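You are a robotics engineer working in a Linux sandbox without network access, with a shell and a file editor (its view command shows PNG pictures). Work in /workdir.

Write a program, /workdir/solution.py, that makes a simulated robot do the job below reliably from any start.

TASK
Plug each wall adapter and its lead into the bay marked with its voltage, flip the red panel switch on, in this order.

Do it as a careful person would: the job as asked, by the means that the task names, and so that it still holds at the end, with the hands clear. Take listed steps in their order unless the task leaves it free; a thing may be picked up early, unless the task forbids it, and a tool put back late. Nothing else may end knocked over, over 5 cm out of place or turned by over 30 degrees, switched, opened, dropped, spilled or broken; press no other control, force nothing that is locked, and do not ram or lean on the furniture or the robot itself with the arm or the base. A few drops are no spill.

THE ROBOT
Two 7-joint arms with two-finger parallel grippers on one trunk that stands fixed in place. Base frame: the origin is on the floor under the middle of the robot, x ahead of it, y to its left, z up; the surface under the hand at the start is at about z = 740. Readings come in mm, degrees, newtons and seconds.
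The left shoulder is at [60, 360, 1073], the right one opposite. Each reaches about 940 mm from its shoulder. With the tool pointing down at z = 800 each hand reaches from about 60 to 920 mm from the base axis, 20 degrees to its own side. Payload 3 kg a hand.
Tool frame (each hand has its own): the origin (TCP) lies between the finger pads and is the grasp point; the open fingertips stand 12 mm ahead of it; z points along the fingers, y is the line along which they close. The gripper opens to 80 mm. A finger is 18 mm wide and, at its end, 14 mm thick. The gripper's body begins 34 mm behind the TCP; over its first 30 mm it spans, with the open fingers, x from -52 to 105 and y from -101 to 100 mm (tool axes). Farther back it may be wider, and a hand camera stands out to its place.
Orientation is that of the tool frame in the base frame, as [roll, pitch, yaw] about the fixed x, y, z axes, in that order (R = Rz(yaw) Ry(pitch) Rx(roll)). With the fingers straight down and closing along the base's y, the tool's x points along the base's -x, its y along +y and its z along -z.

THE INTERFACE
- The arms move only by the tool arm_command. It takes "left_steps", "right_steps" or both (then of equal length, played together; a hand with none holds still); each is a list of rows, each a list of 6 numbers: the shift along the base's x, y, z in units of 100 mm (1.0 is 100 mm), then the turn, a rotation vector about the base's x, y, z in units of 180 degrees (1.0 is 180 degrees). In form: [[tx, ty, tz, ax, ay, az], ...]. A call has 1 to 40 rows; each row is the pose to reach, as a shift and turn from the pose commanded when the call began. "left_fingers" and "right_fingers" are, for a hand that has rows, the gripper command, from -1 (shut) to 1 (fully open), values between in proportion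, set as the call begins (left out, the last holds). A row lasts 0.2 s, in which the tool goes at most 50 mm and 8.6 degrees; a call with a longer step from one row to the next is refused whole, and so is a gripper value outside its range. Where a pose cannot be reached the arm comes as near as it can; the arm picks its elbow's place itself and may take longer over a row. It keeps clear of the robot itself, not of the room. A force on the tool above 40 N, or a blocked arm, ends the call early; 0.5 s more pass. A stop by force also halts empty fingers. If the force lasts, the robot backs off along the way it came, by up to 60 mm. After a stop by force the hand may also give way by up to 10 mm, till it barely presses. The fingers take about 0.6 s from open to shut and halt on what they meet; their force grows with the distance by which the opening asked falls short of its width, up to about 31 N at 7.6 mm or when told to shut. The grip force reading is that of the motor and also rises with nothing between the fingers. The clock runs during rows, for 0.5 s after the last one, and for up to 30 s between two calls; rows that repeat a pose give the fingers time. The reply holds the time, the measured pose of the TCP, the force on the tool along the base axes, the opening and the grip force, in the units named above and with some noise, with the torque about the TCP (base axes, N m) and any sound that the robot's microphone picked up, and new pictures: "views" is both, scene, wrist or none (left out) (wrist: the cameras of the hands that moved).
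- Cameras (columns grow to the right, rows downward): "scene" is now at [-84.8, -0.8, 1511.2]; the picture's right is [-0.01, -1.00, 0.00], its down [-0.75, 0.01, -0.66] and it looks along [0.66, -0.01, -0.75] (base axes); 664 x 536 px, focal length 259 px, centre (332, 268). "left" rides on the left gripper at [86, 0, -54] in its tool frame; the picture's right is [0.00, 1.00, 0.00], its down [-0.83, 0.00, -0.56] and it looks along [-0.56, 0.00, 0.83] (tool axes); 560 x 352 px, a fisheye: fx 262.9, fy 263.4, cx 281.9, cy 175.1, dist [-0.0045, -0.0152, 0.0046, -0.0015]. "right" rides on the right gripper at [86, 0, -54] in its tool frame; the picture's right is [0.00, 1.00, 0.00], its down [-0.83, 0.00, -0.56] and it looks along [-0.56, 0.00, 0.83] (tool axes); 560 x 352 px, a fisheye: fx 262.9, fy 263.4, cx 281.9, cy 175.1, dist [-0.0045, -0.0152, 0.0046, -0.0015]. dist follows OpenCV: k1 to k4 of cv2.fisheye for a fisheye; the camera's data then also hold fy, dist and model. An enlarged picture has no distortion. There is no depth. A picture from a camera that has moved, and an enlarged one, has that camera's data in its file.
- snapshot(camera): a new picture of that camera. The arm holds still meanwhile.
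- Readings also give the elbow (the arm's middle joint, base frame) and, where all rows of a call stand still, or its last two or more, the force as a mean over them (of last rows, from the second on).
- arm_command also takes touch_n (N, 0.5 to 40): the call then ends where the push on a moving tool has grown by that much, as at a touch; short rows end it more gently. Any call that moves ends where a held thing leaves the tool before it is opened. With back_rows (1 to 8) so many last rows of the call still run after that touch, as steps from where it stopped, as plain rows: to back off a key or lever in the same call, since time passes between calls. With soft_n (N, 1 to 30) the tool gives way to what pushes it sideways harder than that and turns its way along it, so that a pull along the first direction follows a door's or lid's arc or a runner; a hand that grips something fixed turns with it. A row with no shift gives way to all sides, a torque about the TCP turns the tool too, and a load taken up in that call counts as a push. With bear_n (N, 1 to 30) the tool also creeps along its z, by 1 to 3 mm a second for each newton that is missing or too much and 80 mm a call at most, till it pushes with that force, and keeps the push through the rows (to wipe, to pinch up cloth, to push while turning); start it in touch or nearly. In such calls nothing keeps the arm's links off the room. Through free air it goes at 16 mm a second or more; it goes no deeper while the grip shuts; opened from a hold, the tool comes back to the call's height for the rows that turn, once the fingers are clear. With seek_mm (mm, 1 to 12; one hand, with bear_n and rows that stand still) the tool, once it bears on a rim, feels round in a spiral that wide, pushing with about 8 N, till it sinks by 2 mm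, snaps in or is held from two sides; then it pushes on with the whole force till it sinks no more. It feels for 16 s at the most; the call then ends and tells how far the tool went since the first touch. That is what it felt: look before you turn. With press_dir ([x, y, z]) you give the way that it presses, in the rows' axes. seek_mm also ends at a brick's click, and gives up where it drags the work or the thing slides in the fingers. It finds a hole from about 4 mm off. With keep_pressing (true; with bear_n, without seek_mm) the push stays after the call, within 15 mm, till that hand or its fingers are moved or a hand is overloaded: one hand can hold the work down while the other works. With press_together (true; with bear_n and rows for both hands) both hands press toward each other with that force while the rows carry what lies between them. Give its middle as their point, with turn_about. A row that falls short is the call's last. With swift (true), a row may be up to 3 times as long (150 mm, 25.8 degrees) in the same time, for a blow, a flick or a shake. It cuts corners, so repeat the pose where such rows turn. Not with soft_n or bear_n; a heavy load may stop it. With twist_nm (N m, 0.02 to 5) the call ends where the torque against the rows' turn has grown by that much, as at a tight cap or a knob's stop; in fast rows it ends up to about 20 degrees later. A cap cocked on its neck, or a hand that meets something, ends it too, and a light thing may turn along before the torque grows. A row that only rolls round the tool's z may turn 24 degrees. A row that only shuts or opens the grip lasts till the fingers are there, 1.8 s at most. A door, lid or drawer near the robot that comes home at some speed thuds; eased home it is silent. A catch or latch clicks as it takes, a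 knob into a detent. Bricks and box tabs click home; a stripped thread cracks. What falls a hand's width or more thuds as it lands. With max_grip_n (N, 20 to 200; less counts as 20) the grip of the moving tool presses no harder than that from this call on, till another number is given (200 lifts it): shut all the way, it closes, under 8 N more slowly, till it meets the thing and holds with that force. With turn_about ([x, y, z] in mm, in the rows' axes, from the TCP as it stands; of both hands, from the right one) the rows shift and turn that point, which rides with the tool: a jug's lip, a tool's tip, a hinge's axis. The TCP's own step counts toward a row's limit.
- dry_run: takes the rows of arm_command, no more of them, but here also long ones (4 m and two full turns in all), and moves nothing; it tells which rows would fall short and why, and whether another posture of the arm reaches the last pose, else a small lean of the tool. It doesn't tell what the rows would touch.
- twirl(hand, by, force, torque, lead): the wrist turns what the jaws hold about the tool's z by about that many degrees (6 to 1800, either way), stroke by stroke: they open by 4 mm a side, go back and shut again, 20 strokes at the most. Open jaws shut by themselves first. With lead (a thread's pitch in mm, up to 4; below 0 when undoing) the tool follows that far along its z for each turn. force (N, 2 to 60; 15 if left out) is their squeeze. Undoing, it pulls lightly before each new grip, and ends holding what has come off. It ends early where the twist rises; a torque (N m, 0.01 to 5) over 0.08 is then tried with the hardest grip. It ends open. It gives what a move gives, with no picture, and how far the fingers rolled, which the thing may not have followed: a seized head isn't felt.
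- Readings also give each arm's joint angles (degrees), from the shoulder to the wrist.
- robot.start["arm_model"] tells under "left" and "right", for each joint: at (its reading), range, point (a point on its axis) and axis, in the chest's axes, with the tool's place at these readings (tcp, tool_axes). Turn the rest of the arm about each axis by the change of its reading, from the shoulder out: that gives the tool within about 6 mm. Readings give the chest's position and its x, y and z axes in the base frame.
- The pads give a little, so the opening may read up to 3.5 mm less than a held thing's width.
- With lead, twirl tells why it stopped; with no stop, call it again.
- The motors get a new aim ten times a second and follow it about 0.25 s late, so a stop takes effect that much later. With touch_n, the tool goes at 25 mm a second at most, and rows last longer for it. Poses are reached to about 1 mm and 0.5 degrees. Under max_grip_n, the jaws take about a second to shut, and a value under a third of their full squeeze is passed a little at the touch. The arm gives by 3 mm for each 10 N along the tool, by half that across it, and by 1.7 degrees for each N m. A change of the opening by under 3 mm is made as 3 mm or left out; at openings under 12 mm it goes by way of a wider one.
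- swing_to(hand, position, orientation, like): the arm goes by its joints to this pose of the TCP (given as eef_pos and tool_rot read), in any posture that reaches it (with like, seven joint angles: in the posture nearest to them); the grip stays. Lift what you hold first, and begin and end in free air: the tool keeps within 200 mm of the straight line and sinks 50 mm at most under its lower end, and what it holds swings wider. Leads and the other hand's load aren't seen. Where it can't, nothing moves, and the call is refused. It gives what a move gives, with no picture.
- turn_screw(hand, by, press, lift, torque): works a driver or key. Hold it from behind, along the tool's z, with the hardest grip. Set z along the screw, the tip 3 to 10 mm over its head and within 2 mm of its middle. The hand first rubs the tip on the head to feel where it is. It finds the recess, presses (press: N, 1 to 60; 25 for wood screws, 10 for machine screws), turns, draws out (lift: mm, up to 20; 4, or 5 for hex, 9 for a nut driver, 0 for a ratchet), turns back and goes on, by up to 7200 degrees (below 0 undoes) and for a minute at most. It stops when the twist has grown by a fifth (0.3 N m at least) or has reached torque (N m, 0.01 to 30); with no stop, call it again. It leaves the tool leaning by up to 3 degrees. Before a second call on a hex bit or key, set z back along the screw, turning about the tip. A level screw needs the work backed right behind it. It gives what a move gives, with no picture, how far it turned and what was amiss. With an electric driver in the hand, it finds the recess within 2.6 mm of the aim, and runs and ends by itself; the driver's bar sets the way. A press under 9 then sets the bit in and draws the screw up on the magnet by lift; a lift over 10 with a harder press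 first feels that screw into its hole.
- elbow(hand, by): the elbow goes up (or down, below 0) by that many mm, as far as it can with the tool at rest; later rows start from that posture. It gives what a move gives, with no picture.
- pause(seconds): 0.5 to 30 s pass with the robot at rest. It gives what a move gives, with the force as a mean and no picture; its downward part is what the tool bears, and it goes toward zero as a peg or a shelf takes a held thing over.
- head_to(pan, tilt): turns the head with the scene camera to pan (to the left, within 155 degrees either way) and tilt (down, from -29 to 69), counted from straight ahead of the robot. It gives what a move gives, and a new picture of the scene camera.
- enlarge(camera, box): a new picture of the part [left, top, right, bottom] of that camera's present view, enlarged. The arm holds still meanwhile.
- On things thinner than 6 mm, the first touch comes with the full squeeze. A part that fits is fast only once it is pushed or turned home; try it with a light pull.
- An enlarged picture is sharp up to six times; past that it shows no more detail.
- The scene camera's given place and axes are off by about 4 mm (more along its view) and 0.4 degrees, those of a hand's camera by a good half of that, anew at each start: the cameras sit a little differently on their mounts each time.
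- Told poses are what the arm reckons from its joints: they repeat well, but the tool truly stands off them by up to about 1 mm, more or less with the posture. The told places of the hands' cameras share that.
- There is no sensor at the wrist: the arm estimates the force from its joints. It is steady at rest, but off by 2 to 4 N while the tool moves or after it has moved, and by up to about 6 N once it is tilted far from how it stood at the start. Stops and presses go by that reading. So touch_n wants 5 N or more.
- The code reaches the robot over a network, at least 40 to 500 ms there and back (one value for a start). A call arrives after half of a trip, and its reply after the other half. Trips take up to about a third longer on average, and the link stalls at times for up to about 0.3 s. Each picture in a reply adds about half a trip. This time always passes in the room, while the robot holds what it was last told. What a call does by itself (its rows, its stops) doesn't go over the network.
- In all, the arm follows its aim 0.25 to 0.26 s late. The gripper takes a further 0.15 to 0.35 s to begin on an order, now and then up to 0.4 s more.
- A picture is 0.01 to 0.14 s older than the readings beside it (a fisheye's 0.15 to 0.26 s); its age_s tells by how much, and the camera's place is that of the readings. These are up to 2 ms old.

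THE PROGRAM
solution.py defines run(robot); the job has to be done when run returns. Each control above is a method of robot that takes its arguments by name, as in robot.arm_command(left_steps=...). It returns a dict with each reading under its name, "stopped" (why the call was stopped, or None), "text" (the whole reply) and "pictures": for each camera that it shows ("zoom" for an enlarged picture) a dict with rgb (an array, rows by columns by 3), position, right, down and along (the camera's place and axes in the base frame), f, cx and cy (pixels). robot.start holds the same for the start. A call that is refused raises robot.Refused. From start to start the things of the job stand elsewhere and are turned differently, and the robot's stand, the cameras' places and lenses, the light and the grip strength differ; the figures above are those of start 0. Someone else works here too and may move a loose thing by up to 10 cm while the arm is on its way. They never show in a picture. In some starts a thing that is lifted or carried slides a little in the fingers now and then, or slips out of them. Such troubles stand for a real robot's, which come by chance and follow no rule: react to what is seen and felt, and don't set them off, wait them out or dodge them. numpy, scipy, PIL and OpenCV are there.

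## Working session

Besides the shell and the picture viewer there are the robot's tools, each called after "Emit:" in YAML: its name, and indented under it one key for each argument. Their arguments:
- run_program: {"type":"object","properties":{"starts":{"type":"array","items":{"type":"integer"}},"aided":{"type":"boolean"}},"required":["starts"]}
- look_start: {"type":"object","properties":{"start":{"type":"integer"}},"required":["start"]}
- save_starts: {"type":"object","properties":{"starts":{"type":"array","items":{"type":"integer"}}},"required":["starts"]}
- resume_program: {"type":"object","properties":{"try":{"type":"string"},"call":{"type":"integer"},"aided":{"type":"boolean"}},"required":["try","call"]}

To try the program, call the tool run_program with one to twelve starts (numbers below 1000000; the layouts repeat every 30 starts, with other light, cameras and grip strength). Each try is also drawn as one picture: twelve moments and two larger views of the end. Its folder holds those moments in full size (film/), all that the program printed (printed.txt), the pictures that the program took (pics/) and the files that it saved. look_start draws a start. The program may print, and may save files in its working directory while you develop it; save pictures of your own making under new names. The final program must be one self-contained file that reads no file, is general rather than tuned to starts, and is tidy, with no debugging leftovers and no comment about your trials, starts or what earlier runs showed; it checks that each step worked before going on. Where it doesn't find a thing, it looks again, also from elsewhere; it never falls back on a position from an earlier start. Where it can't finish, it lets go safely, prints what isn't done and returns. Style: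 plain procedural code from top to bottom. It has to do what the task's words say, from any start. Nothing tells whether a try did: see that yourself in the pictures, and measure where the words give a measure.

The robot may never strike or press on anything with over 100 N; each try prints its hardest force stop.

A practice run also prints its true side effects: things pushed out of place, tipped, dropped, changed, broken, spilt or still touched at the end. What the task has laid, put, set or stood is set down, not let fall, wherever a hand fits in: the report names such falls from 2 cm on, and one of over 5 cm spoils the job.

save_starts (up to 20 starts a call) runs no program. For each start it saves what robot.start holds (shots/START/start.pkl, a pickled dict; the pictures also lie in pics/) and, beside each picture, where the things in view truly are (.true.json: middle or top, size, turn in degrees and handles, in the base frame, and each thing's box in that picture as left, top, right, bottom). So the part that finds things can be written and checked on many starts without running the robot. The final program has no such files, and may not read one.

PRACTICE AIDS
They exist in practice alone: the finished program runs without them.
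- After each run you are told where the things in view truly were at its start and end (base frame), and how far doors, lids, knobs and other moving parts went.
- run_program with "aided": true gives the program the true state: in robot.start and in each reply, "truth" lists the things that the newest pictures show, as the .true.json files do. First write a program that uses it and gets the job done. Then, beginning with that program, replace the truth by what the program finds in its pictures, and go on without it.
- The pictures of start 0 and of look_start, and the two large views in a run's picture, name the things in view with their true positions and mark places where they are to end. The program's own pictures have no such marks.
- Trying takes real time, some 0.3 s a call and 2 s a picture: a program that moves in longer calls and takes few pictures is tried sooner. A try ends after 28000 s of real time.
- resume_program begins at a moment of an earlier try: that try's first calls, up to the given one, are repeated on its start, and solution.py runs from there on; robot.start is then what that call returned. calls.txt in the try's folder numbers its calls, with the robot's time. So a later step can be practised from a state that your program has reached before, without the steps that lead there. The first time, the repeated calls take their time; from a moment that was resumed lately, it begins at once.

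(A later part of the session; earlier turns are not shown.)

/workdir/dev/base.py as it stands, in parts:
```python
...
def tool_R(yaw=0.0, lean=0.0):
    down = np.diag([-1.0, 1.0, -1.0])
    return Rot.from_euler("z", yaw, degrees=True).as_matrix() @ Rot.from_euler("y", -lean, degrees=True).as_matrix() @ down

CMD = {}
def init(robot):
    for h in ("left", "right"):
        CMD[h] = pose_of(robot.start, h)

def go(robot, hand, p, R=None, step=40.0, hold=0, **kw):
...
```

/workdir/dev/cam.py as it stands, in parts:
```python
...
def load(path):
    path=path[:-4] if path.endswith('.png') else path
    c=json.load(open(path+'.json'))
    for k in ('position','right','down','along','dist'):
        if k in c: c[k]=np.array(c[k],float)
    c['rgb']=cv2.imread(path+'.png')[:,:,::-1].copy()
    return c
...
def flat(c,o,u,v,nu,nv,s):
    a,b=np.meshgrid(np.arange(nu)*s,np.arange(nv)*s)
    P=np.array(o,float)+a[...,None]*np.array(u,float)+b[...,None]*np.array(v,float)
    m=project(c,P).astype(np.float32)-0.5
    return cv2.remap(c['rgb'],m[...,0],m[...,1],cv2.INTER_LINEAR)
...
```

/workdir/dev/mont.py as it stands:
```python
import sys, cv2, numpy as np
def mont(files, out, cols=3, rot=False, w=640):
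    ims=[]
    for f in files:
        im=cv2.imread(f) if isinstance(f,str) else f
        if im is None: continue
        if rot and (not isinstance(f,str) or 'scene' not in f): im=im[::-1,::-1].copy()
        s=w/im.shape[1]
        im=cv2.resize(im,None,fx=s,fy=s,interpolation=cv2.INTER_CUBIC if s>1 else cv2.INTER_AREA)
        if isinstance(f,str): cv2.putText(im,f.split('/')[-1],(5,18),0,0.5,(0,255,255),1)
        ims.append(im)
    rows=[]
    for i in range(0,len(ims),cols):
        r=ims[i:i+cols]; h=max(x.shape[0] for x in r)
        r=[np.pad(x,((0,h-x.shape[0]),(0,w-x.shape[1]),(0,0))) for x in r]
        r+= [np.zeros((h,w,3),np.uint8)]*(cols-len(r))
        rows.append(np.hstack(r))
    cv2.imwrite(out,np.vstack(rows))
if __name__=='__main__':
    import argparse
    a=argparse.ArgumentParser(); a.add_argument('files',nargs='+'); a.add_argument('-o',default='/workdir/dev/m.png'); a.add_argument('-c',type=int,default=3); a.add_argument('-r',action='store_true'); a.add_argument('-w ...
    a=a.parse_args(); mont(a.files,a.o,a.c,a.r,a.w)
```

View /workdir/dev/m1.png

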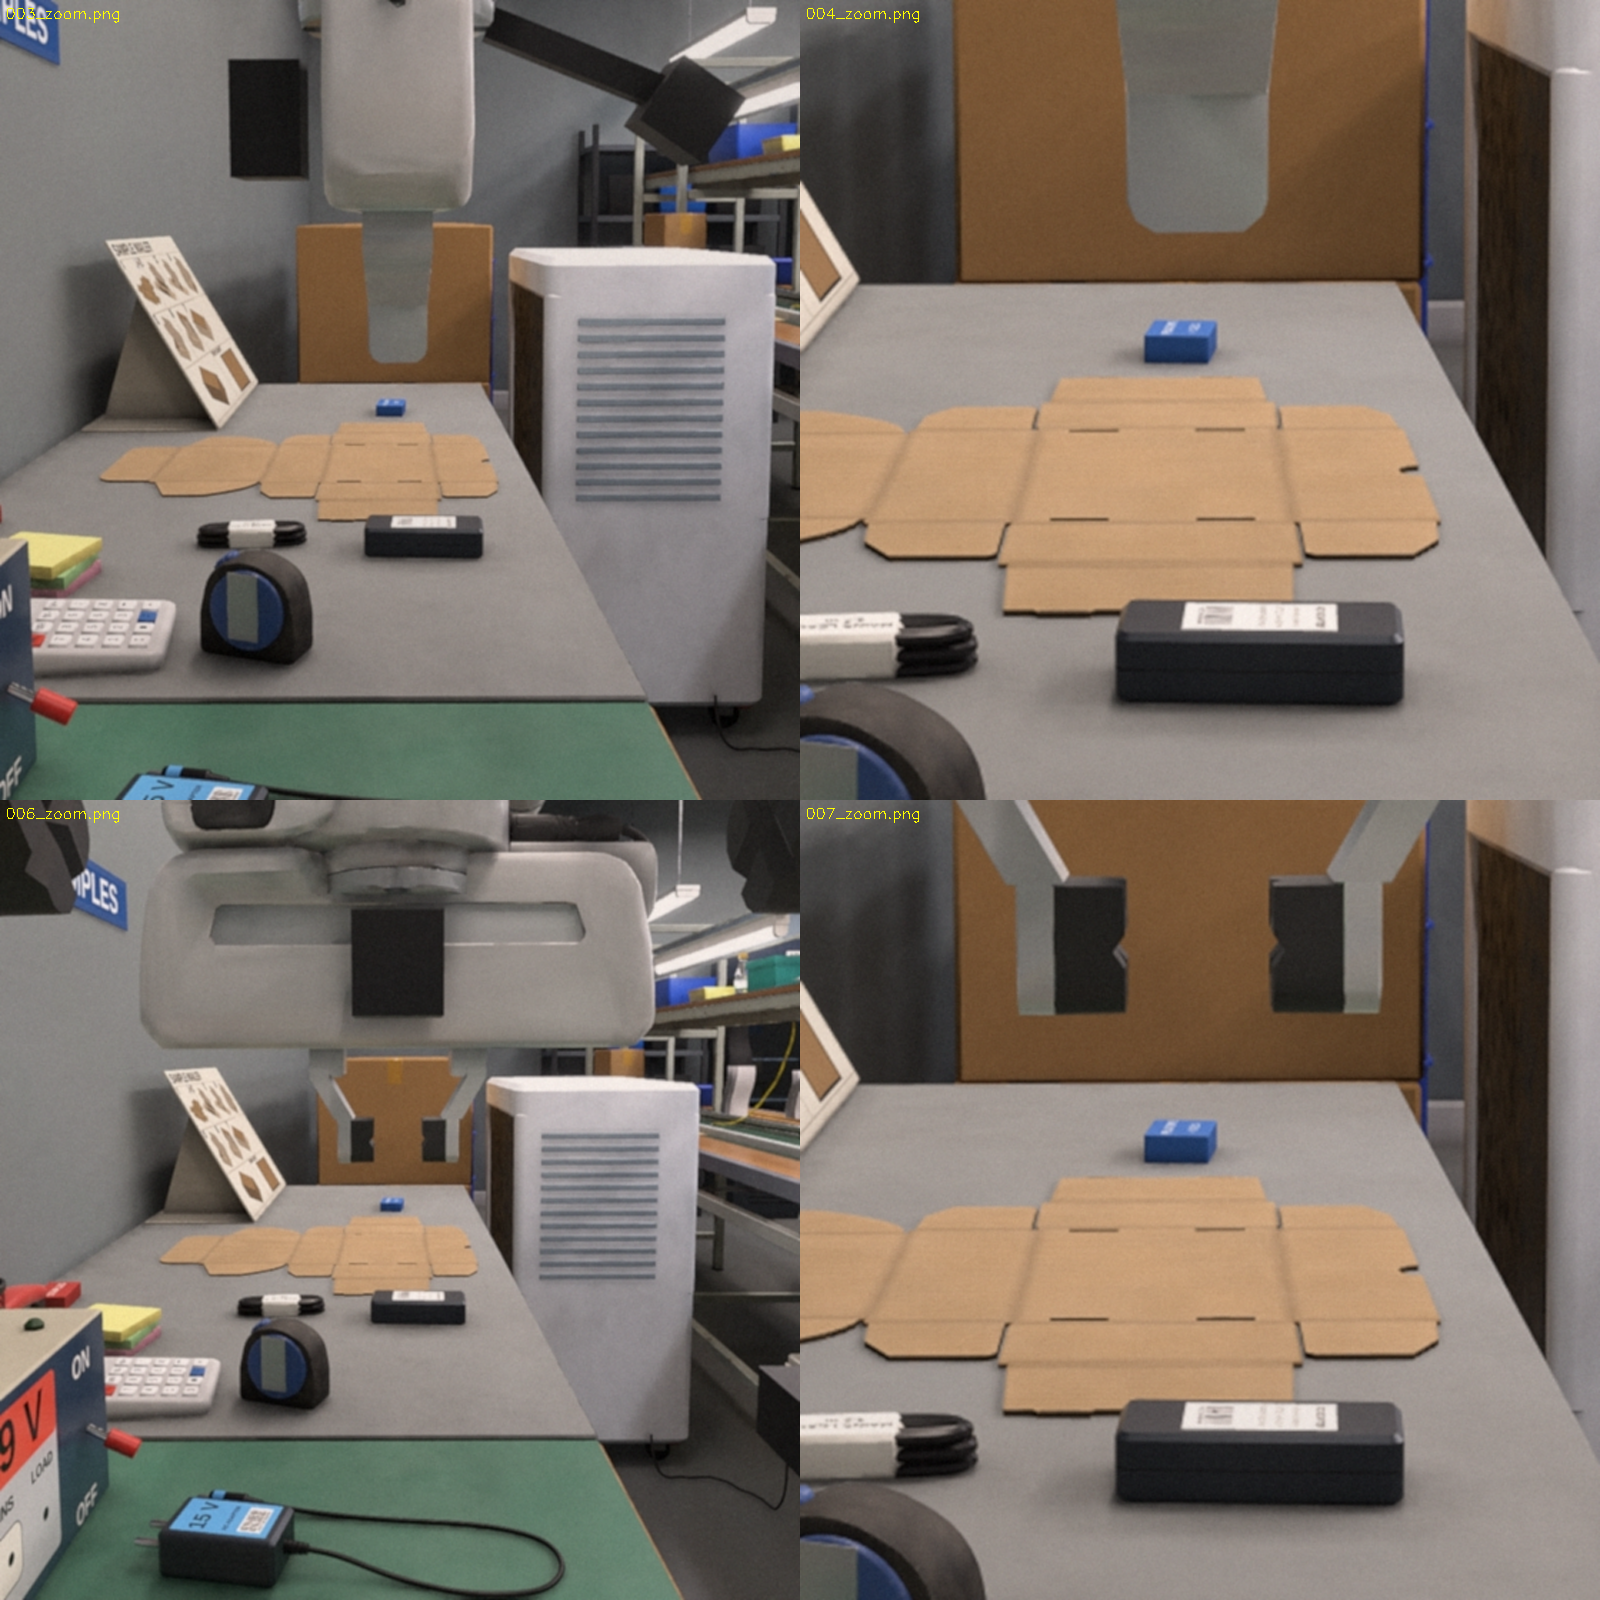

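```bash
cd /workdir/dev; cat > t2.py <<'EOF'
from cam import *
P='/workdir/runs/003_start0/pics/'
def grid(im,s,x0,z0,step):
    im=im[:,:,::-1].copy()
    im=np.clip((im/255.)**0.6*255,0,255).astype(np.uint8)
    h,w=im.shape[:2]
    for x in np.arange(np.ceil(x0/step)*step,x0+w*s,step):
        u=int((x-x0)/s); cv2.line(im,(u,0),(u,h),(0,255,255),1); cv2.putText(im,str(int(x)),(u+2,12),0,0.4,(0,255,255),1)
    for z in np.arange(np.ceil(z0/step)*step,z0+h*s,step):
        v=int((z-z0)/s); cv2.line(im,(0,v),(w,v),(0,255,255),1); cv2.putText(im,str(int(z)),(2,v-2),0,0.4,(0,255,255),1)
    return im
c=load(P+'003_zoom')
a=grid(flat(c,[500+70,-80,1000+110],[-1,0,0],[0,0,-1],1000,700,0.2),0.2,-70,-110,10)
c=load(P+'007_zoom')
b=grid(flat(c,[500+40,-80+9,1000+25],[-1,0,0],[0,0,-1],1000,600,0.08),0.08,-40,-25,5)
c=load(P+'006_zoom')
d=grid(flat(c,[500+100,-80+9,1000+80],[-1,0,0],[0,0,-1],1000,500,0.2),0.2,-100,-80,10)
cv2.imwrite('m.png',np.vstack([a,b,d]))
c=load('/workdir/runs/002_start0/pics/004_right')
im=c['rgb'][::-1,::-1,::-1][10:130,80:220]; im=np.clip((im/255.)**0.5*255,0,255).astype(np.uint8)
cv2.imwrite('m2.png',cv2.resize(im,None,fx=6,fy=6,interpolation=cv2.INTER_CUBIC))
EOF
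python3 t2.py
```

```text
(no output)
```

View /workdir/dev/m.png

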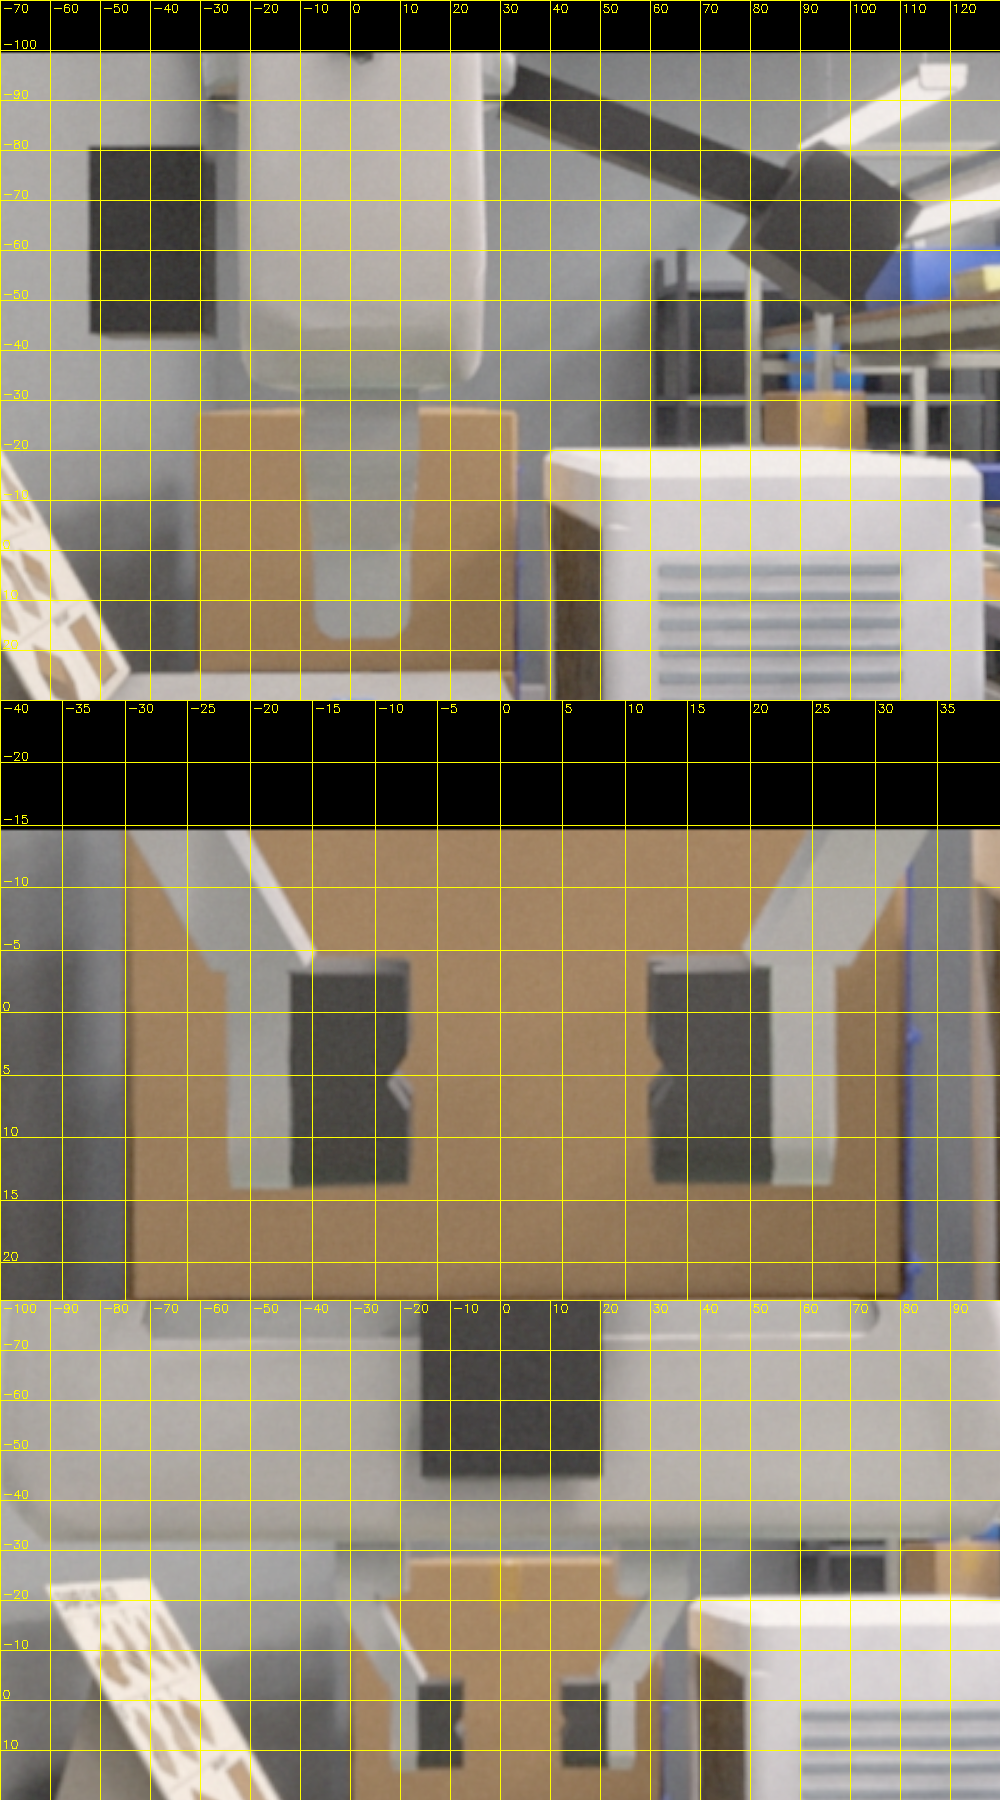

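```bash
cd /workdir/dev; cat > t3.py <<'EOF'
from cam import *
P='/workdir/runs/002_start0/pics/'
def grid(im,s,x0,z0,step):
    im=im[:,:,::-1].copy()
    im=np.clip((im/255.)**0.6*255,0,255).astype(np.uint8)
    h,w=im.shape[:2]; o=im.copy()
    for x in np.arange(np.ceil(x0/step)*step,x0+w*s,step):
        u=int((x-x0)/s); cv2.line(im,(u,0),(u,h),(0,255,255),1); cv2.putText(o,str(int(x)),(u+2,12),0,0.4,(0,255,255),1)
    for z in np.arange(np.ceil(z0/step)*step,z0+h*s,step):
        v=int((z-z0)/s); cv2.line(im,(0,v),(w,v),(0,255,255),1); cv2.putText(o,str(int(z)),(2,v-2),0,0.4,(0,255,255),1)
    return cv2.addWeighted(im,0.3,o,0.7,0)
c=load(P+'008_zoom')
a=np.radians(-10); f=np.array([np.cos(a),np.sin(a),0]); r=np.array([np.sin(a),-np.cos(a),0])
ims=[]
for z in (768,754):
    ims.append(grid(flat(c,np.array([601,-193,z])+60*f-30*r,r,-f,600,1200,0.1),0.1,-30,-60,5))
ims.append(grid(flat(c,np.array([609,-251,745.5])+30*f-15*r,r,-f,600,1200,0.05),0.05,-15,-30,5))
cv2.imwrite('m.png',np.hstack(ims))
EOF
python3 t3.py
```

```text
(no output)
```

View /workdir/dev/m.png

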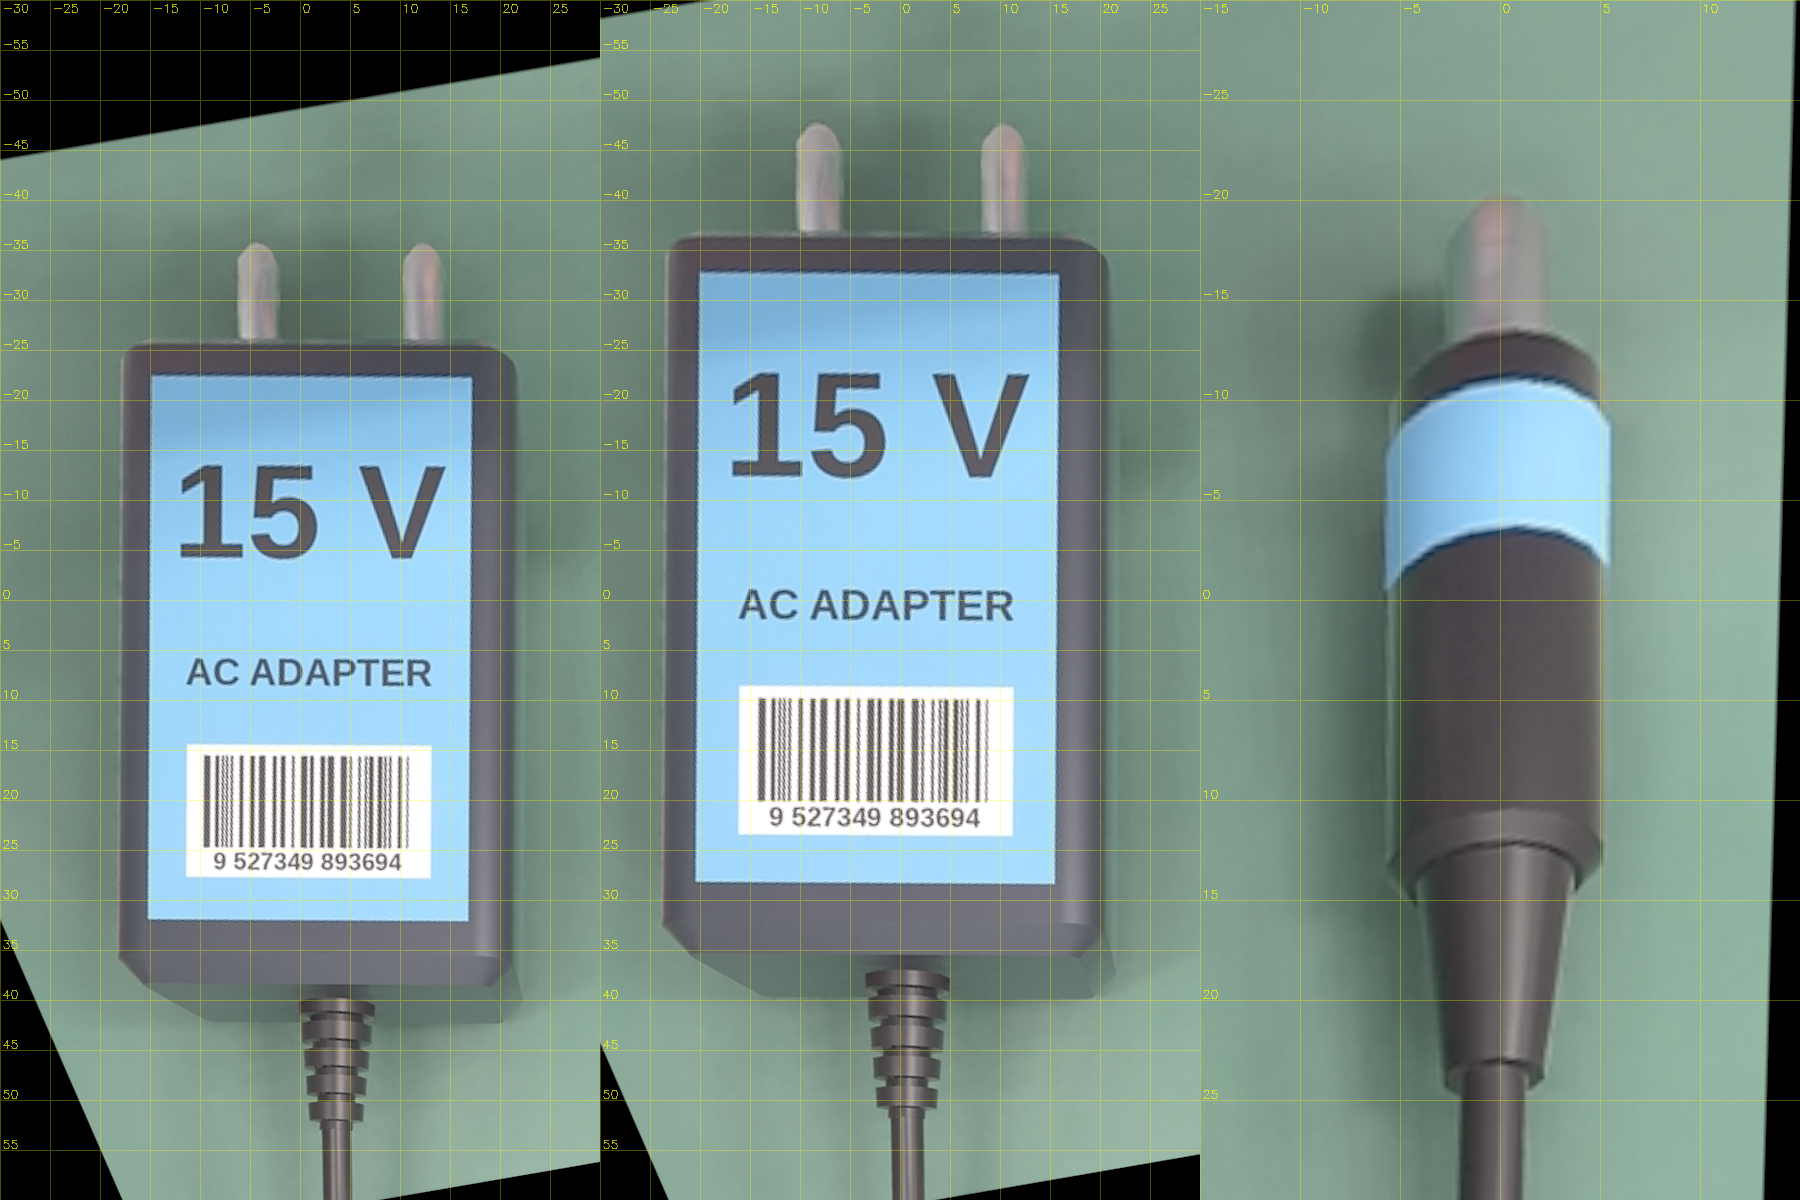

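```bash
cd /workdir; cat >> dev/base.py <<'EOF'

def grip_R(yaw=0.0, lean=30.0):
    return tool_R(yaw, lean) @ np.diag([-1.0, -1.0, 1.0])

def truth(rep, name):
    for t in rep["truth"]:
        if t["name"] == name: return t

def show(rep, hand, tag=""):
    print(tag, "t", rep["time_s"], rep[hand + "_eef_pos"], rep[hand + "_tool_rot"], "F", rep[hand + "_ft_force"], "M", rep[hand + "_moment"], "w", rep[hand + "_width"], rep[hand + "_grip_force"], "q", rep[hand + "_joint angles"], [l for l in rep["text"].split("\n") if not l.startswith(("left", "right", "time", "chest", "head"))])

def fing(w): return w / 40.0 - 1
EOF
cat dev/base.py > solution.py; cat >> solution.py <<'EOF'

def run(robot):
    init(robot)
    h = "right"
    go(robot, h, [560, -150, 900], tool_R(0, 20), hold=2, views="wrist")
    go(robot, h, [600, -60, 860], tool_R(0, 20), hold=2, views="wrist")
    go(robot, h, [560, -150, 950], tool_R(90, 0))
    r = go(robot, h, [560, -150, 950], tool_R(179, 0)); show(r, h)
    r = go(robot, h, [540, -150, 880], grip_R(0, 55), hold=2, views="wrist"); show(r, h)
    r = go(robot, h, [540, -60, 830], grip_R(0, 55), hold=2, views="wrist"); show(r, h)
    r = go(robot, h, [570, -140, 820], grip_R(0, 30), hold=2, views="wrist"); show(r, h)
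    r = robot.enlarge(camera=h, box=[190, 0, 370, 120])
    t = truth(robot.start, "nineteen volt wall adapter")
    yaw = t["yaw"] + 90
    f = np.array([math.cos(math.radians(yaw)), math.sin(math.radians(yaw)), 0])
    g = np.array(t["centre"]) - 10 * f + [0, 0, 4]
    r = go(robot, h, g + [0, 0, 70], grip_R(yaw, 30), hold=2, views="wrist", fingers=fing(62)); show(r, h)
    r = go(robot, h, g, step=20, hold=1, views="wrist"); show(r, h)
    r = go(robot, h, g, hold=4, fingers=-1); show(r, h)
    r = go(robot, h, g + [0, 0, 24], step=10, hold=1, views="both"); show(r, h)
    p = np.array([695 - 59.5 - 10, -124, 782])
    r = go(robot, h, p, grip_R(0, 30), step=15, hold=2, views="both"); show(r, h)
    print([t for t in r["truth"] if "nineteen" in t["name"]])
    r = robot.enlarge(camera=h, box=[180, 120, 380, 320])
    for k in range(1, 13):
        r = go(robot, h, p + [7 + 2 * k, 0, 0], hold=2); show(r, h)
    r = go(robot, h, CMD[h][0], hold=2, views="wrist"); show(r, h)
    print([t for t in r["truth"] if "nineteen" in t["name"]])
    r = go(robot, h, CMD[h][0], hold=3, fingers=fing(54)); show(r, h)
    r = go(robot, h, CMD[h][0] + [-20, 0, 60], hold=2, views="wrist"); show(r, h)
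    r = go(robot, h, [560, -330, 1000], hold=2)
    r = robot.enlarge(camera="scene", box=[290, 215, 410, 325])
    print([t for t in r["truth"] if "nineteen" in t["name"]])
EOF
```

```text
(no output)
```

Emit:
run_program:
  starts: [0]
  aided: true

```text
start 0: the program ran to its end; ended at 52 s after 31 calls; force stops 0; side effects: none; picture: runs/004_start0/film.png
truly, at the start (base frame, mm): five volt lead middle [434.0, 205.0, 743.0]; five volt wall adapter middle [553.0, 208.0, 754.0], turned -104.0 degrees; five volt barrel plug middle [556.0, 149.0, 745.0], turned -104.0 degrees; nine volt lead middle [449.0, 330.0, 743.0]; nine volt wall adapter middle [563.0, 362.0, 754.0], turned -90.0 degrees; nine volt barrel plug middle [581.0, 306.0, 745.0], turned -90.0 degrees; twelve volt lead middle [432.0, 35.0, 744.0]; twelve volt wall adapter middle [538.0, 88.0, 754.0], turned -79.0 degrees; twelve volt barrel plug middle [566.0, 36.0, 746.0], turned -79.0 degrees; fifteen volt lead middle [483.0, -204.0, 743.0]; fifteen volt wall adapter middle [601.0, -193.0, 754.0], turned -100.0 degrees; fifteen volt barrel plug middle [609.0, -251.0, 745.0], turned -100.0 degrees; nineteen volt lead middle [490.0, -14.0, 744.0]; nineteen volt wall adapter middle [608.0, -30.0, 754.0], turned -113.0 degrees; nineteen volt barrel plug middle [603.0, -88.0, 745.0], turned -113.0 degrees; red panel switch middle [674.0, -237.0, 792.0], turned to -25.0 degrees (shut -25.0, open 25.0)
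truly, at the end (base frame, mm): five volt lead middle [434.0, 205.0, 743.0]; five volt wall adapter middle [553.0, 208.0, 754.0], turned -104.0 degrees; five volt barrel plug middle [556.0, 149.0, 745.0], turned -104.0 degrees; nine volt lead middle [449.0, 330.0, 743.0]; nine volt wall adapter middle [563.0, 362.0, 754.0], turned -90.0 degrees; nine volt barrel plug middle [581.0, 306.0, 745.0], turned -90.0 degrees; twelve volt lead middle [451.0, 2.0, 744.0]; twelve volt wall adapter middle [538.0, 88.0, 754.0], turned -79.0 degrees; twelve volt barrel plug middle [570.0, 28.0, 746.0], turned -38.0 degrees; fifteen volt lead middle [483.0, -204.0, 743.0]; fifteen volt wall adapter middle [601.0, -193.0, 754.0], turned -100.0 degrees; fifteen volt barrel plug middle [609.0, -251.0, 745.0], turned -100.0 degrees; nineteen volt lead middle [522.0, -91.0, 751.0]; nineteen volt wall adapter middle [660.0, -124.0, 780.0], turned -90.0 degrees; nineteen volt barrel plug middle [605.0, -92.0, 746.0], turned -72.0 degrees; red panel switch middle [674.0, -237.0, 792.0], turned to -25.0 degrees (shut -25.0, open 25.0)
truly, parts that move: red panel switch turns from -25 (shut) to 25 (open) degrees: -25 at the start, -25 to -25 on the way, -25 at the end
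21, -0.09] w 41.8 30.5 q [0.2, 40.2, 18.6, 112.7, -96.3, 17.7, -76.6] []
 t 36.5 [645.4, -123.7, 783.3] [-179.9, -30.1, -0.3] F [-5.6, 2.6, 2.5] M [-0.47, -0.35, -0.16] w 41.8 31.1 q [0.1, 40.5, 18.6, 112.3, -95.8, 17.7, -77.2] []
 t 37.8 [647.2, -123.8, 783.4] [-180.0, -30.1, -0.2] F [-6.9, 2.2, 2.6] M [-0.49, -0.39, -0.1] w 41.8 30.7 q [0.1, 40.7, 18.6, 112.0, -95.5, 17.7, -77.7] []
 t 39.1 [648.5, -123.9, 783.7] [-180.0, -30.1, -0.2] F [-7.6, 1.2, 3.3] M [-0.45, -0.34, -0.03] w 41.8 30.9 q [0.1, 40.8, 18.6, 111.8, -95.2, 17.7, -78.0] []
 t 40.4 [649.2, -123.8, 783.6] [180.0, -30.1, -0.3] F [-12.5, -0.3, 4.3] M [-0.37, -0.36, -0.03] w 41.8 31.1 q [0.1, 40.9, 18.6, 111.6, -94.9, 17.7, -78.3] []
 t 41.7 [649.7, -123.7, 783.6] [180.0, -30.1, -0.3] F [-15.7, -1.1, 5.3] M [-0.34, -0.4, -0.1] w 41.8 30.7 q [0.1, 40.9, 18.6, 111.5, -94.7, 17.8, -78.4] []
 t 43.1 [650.4, -123.8, 783.4] [-180.0, -30.0, -0.4] F [-19.7, -2.3, 5.6] M [-0.34, -0.48, -0.13] w 41.8 30.9 q [0.1, 41.0, 18.6, 111.4, -94.5, 17.8, -78.6] []
 t 44.4 [650.4, -123.8, 783.4] [-179.9, -30.0, -0.3] F [-19.6, -2.2, 5.4] M [-0.35, -0.47, -0.13] w 41.8 30.9 q [0.1, 41.0, 18.6, 111.4, -94.5, 17.8, -78.7] []
[{'name': 'nineteen volt lead', 'centre': [522.0, -91.0, 751.0], 'corners': [[610.0, -124.0, 780.0], [479.0, -42.0, 744.0], [457.0, -83.0, 749.0], [610.0, -124.0, 780.0]], 'top_z': 780.0}, {'name': 'nineteen volt wall adapter', 'centre': [660.0, -124.0, 780.0], 'size': [42.0, 28.0, 99.0], 'yaw': -90.0, 'tilt': 90, 'foot_top_z': [766.0, 794.0]}, {'name': 'nineteen volt barrel plug', 'centre': [605.0, -92.0, 746.0], 'size': [11.0, 11.0, 45.0], 'yaw': -72.0, 'tilt': 90, 'foot_top_z': [740.0, 752.0]}]
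 t 47.2 [650.4, -123.9, 783.4] [180.0, -29.9, -0.2] F [-1.6, 1.9, 0.4] M [-0.34, -0.22, 0.06] w 53.8 0.0 q [0.0, 40.9, 18.6, 111.5, -94.5, 17.7, -78.8] []
 t 48.8 [636.8, -123.8, 842.2] [180.0, -30.0, -0.2] F [-0.7, 3.6, -1.1] M [-0.43, -0.17, 0.06] w 53.8 0.0 q [-2.1, 31.5, 21.2, 118.5, -85.1, 17.6, -86.3] []
[{'name': 'nineteen volt lead', 'centre': [522.0, -91.0, 751.0], 'corners': [[610.0, -124.0, 779.0], [479.0, -42.0, 744.0], [457.0, -83.0, 749.0], [610.0, -124.0, 779.0]], 'top_z': 779.0}, {'name': 'nineteen volt wall adapter', 'centre': [660.0, -124.0, 780.0], 'size': [42.0, 28.0, 99.0], 'yaw': -90.0, 'tilt': 90, 'foot_top_z': [765.0, 794.0]}, {'name': 'nineteen volt barrel plug', 'centre': [605.0, -92.0, 746.0], 'size': [11.0, 11.0, 45.0], 'yaw': -72.0, 'tilt': 90, 'foot_top_z': [740.0, 752.0]}]
```

```bash
cd /workdir; cut -c1-330 runs/004_start0/printed.txt; ls runs/004_start0/pics/*.png; P=runs/004_start0/pics; python3 dev/mont.py $(ls $P/*right.png $P/*zoom.png | sort | tail -n +4) -c 3 -w 620 -o dev/m1.png
```

```text
 t 10.2 [560.0, -149.9, 949.7] [179.8, 0.0, -1.1] F [1.2, 3.3, -0.9] M [-0.36, -0.06, 0.17] w 80.0 0.0 q [-20.2, 11.4, 43.6, 127.2, -11.3, 45.2, -148.0] []
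 t 12.9 [540.6, -149.9, 880.0] [-179.9, -55.1, -0.1] F [1.5, 2.8, 1.8] M [-0.26, 0.37, -0.02] w 80.0 0.1 q [-0.1, 12.8, 26.0, 141.3, -135.8, 35.5, -28.0] []
 t 14.7 [539.8, -59.6, 829.7] [-180.0, -55.1, -0.1] F [2.2, 3.5, 0.5] M [-0.24, 0.13, -0.1] w 80.0 0.1 q [6.6, 27.6, 29.9, 132.3, -127.9, 46.7, -32.9] []
 t 16.7 [570.0, -140.0, 819.6] [-179.8, -30.2, -0.2] F [-0.3, 2.0, -0.9] M [-0.22, -0.21, 0.19] w 80.0 0.1 q [-3.1, 27.5, 21.8, 127.8, -102.9, 17.1, -67.2] []
 t 18.7 [598.4, -26.3, 827.7] [179.9, -30.2, -22.8] F [-0.8, 2.3, -1.4] M [-0.06, -0.25, 0.04] w 62.0 0.0 q [9.4, 36.0, 27.0, 112.5, -74.7, 40.5, -65.4] []
 t 20.5 [599.2, -26.3, 757.6] [179.9, -30.2, -22.8] F [-0.5, 3.7, 0.0] M [-0.33, -0.13, 0.05] w 62.0 0.1 q [11.7, 45.3, 24.0, 108.0, -82.9, 39.4, -58.6] []
 t 22.8 [599.2, -26.2, 757.7] [179.9, -30.2, -22.8] F [-0.5, 4.1, 0.1] M [-0.32, -0.11, 0.0] w 41.8 31.1 q [11.7, 45.3, 24.0, 108.1, -82.9, 39.4, -58.6] []
 t 24.2 [599.1, -26.0, 781.9] [179.9, -30.2, -22.8] F [-1.1, 2.3, -1.0] M [-0.2, -0.09, 0.12] w 41.8 31.0 q [10.8, 42.1, 25.2, 109.7, -80.3, 39.8, -60.8] []
 t 27.0 [625.3, -124.4, 782.0] [-179.9, -30.2, -0.1] F [0.3, 3.3, -2.5] M [-0.33, -0.12, 0.0] w 41.8 30.5 q [0.3, 38.7, 18.7, 115.3, -100.0, 17.8, -72.3] []
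[{'name': 'nineteen volt lead', 'centre': [510.0, -83.0, 750.0], 'corners': [[583.0, -95.0, 746.0], [467.0, -31.0, 744.0], [448.0, -66.0, 748.0], [585.0, -124.0, 778.0]], 'top_z': 778.0}, {'name': 'nineteen volt wall adapter', 'centre': [635.0, -124.0, 778.0], 'size': [42.0, 28.0, 99.0], 'yaw': -90.0, 'tilt': 90, 'foot_top_z': [
 t 28.7 [634.7, -124.2, 782.0] [-179.9, -30.2, -0.1] F [0.7, 2.0, -0.6] M [-0.23, 0.11, 0.12] w 41.8 30.6 q [0.2, 39.6, 18.6, 113.9, -98.4, 17.7, -74.3] []
 t 30.0 [636.5, -124.3, 782.1] [-179.9, -30.3, -0.1] F [0.5, 1.4, 1.0] M [-0.13, 0.17, 0.16] w 41.8 31.1 q [0.2, 39.8, 18.6, 113.6, -98.2, 17.7, -74.6] []
 t 31.3 [637.4, -124.1, 782.5] [-179.9, -30.3, -0.2] F [-2.7, 1.4, 3.0] M [-0.17, 0.21, 0.02] w 41.8 30.9 q [0.3, 39.8, 18.6, 113.5, -98.1, 17.7, -74.6] []
 t 32.6 [640.2, -123.9, 783.5] [-179.9, -30.2, -0.2] F [-1.1, 3.4, 4.0] M [-0.41, -0.2, -0.19] w 41.8 31.2 q [0.2, 40.0, 18.6, 113.0, -97.0, 17.7, -75.9] []
 t 33.9 [641.5, -123.9, 783.5] [-179.9, -30.2, -0.2] F [-4.4, 2.5, 4.2] M [-0.39, -0.31, -0.18] w 41.8 30.3 q [0.2, 40.1, 18.6, 112.9, -96.6, 17.7, -76.3] []
 t 35.2 [642.7, -123.8, 783.6] [-179.9, -30.1, -0.3] F [-6.6, 1.1, 5.4] M [-0.28, -0.21, -0.09] w 41.8 30.5 q [0.2, 40.2, 18.6, 112.7, -96.3, 17.7, -76.6] []
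 t 36.5 [645.4, -123.7, 783.3] [-179.9, -30.1, -0.3] F [-5.6, 2.6, 2.5] M [-0.47, -0.35, -0.16] w 41.8 31.1 q [0.1, 40.5, 18.6, 112.3, -95.8, 17.7, -77.2] []
 t 37.8 [647.2, -123.8, 783.4] [-180.0, -30.1, -0.2] F [-6.9, 2.2, 2.6] M [-0.49, -0.39, -0.1] w 41.8 30.7 q [0.1, 40.7, 18.6, 112.0, -95.5, 17.7, -77.7] []
 t 39.1 [648.5, -123.9, 783.7] [-180.0, -30.1, -0.2] F [-7.6, 1.2, 3.3] M [-0.45, -0.34, -0.03] w 41.8 30.9 q [0.1, 40.8, 18.6, 111.8, -95.2, 17.7, -78.0] []
 t 40.4 [649.2, -123.8, 783.6] [180.0, -30.1, -0.3] F [-12.5, -0.3, 4.3] M [-0.37, -0.36, -0.03] w 41.8 31.1 q [0.1, 40.9, 18.6, 111.6, -94.9, 17.7, -78.3] []
 t 41.7 [649.7, -123.7, 783.6] [180.0, -30.1, -0.3] F [-15.7, -1.1, 5.3] M [-0.34, -0.4, -0.1] w 41.8 30.7 q [0.1, 40.9, 18.6, 111.5, -94.7, 17.8, -78.4] []
 t 43.1 [650.4, -123.8, 783.4] [-180.0, -30.0, -0.4] F [-19.7, -2.3, 5.6] M [-0.34, -0.48, -0.13] w 41.8 30.9 q [0.1, 41.0, 18.6, 111.4, -94.5, 17.8, -78.6] []
 t 44.4 [650.4, -123.8, 783.4] [-179.9, -30.0, -0.3] F [-19.6, -2.2, 5.4] M [-0.35, -0.47, -0.13] w 41.8 30.9 q [0.1, 41.0, 18.6, 111.4, -94.5, 17.8, -78.7] []
[{'name': 'nineteen volt lead', 'centre': [522.0, -91.0, 751.0], 'corners': [[610.0, -124.0, 780.0], [479.0, -42.0, 744.0], [457.0, -83.0, 749.0], [610.0, -124.0, 780.0]], 'top_z': 780.0}, {'name': 'nineteen volt wall adapter', 'centre': [660.0, -124.0, 780.0], 'size': [42.0, 28.0, 99.0], 'yaw': -90.0, 'tilt': 90, 'foot_top_z': 
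 t 47.2 [650.4, -123.9, 783.4] [180.0, -29.9, -0.2] F [-1.6, 1.9, 0.4] M [-0.34, -0.22, 0.06] w 53.8 0.0 q [0.0, 40.9, 18.6, 111.5, -94.5, 17.7, -78.8] []
 t 48.8 [636.8, -123.8, 842.2] [180.0, -30.0, -0.2] F [-0.7, 3.6, -1.1] M [-0.43, -0.17, 0.06] w 53.8 0.0 q [-2.1, 31.5, 21.2, 118.5, -85.1, 17.6, -86.3] []
[{'name': 'nineteen volt lead', 'centre': [522.0, -91.0, 751.0], 'corners': [[610.0, -124.0, 779.0], [479.0, -42.0, 744.0], [457.0, -83.0, 749.0], [610.0, -124.0, 779.0]], 'top_z': 779.0}, {'name': 'nineteen volt wall adapter', 'centre': [660.0, -124.0, 780.0], 'size': [42.0, 28.0, 99.0], 'yaw': -90.0, 'tilt': 90, 'foot_top_z': 
runs/004_start0/pics/000_left.png
runs/004_start0/pics/000_right.png
runs/004_start0/pics/000_scene.png
runs/004_start0/pics/001_right.png
runs/004_start0/pics/002_right.png
runs/004_start0/pics/006_right.png
runs/004_start0/pics/008_right.png
runs/004_start0/pics/009_right.png
runs/004_start0/pics/010_zoom.png
runs/004_start0/pics/011_right.png
runs/004_start0/pics/013_right.png
runs/004_start0/pics/015_right.png
runs/004_start0/pics/015_scene.png
runs/004_start0/pics/016_right.png
runs/004_start0/pics/016_scene.png
runs/004_start0/pics/017_zoom.png
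runs/004_start0/pics/033_right.png
runs/004_start0/pics/035_right.png
runs/004_start0/pics/038_zoom.png
```

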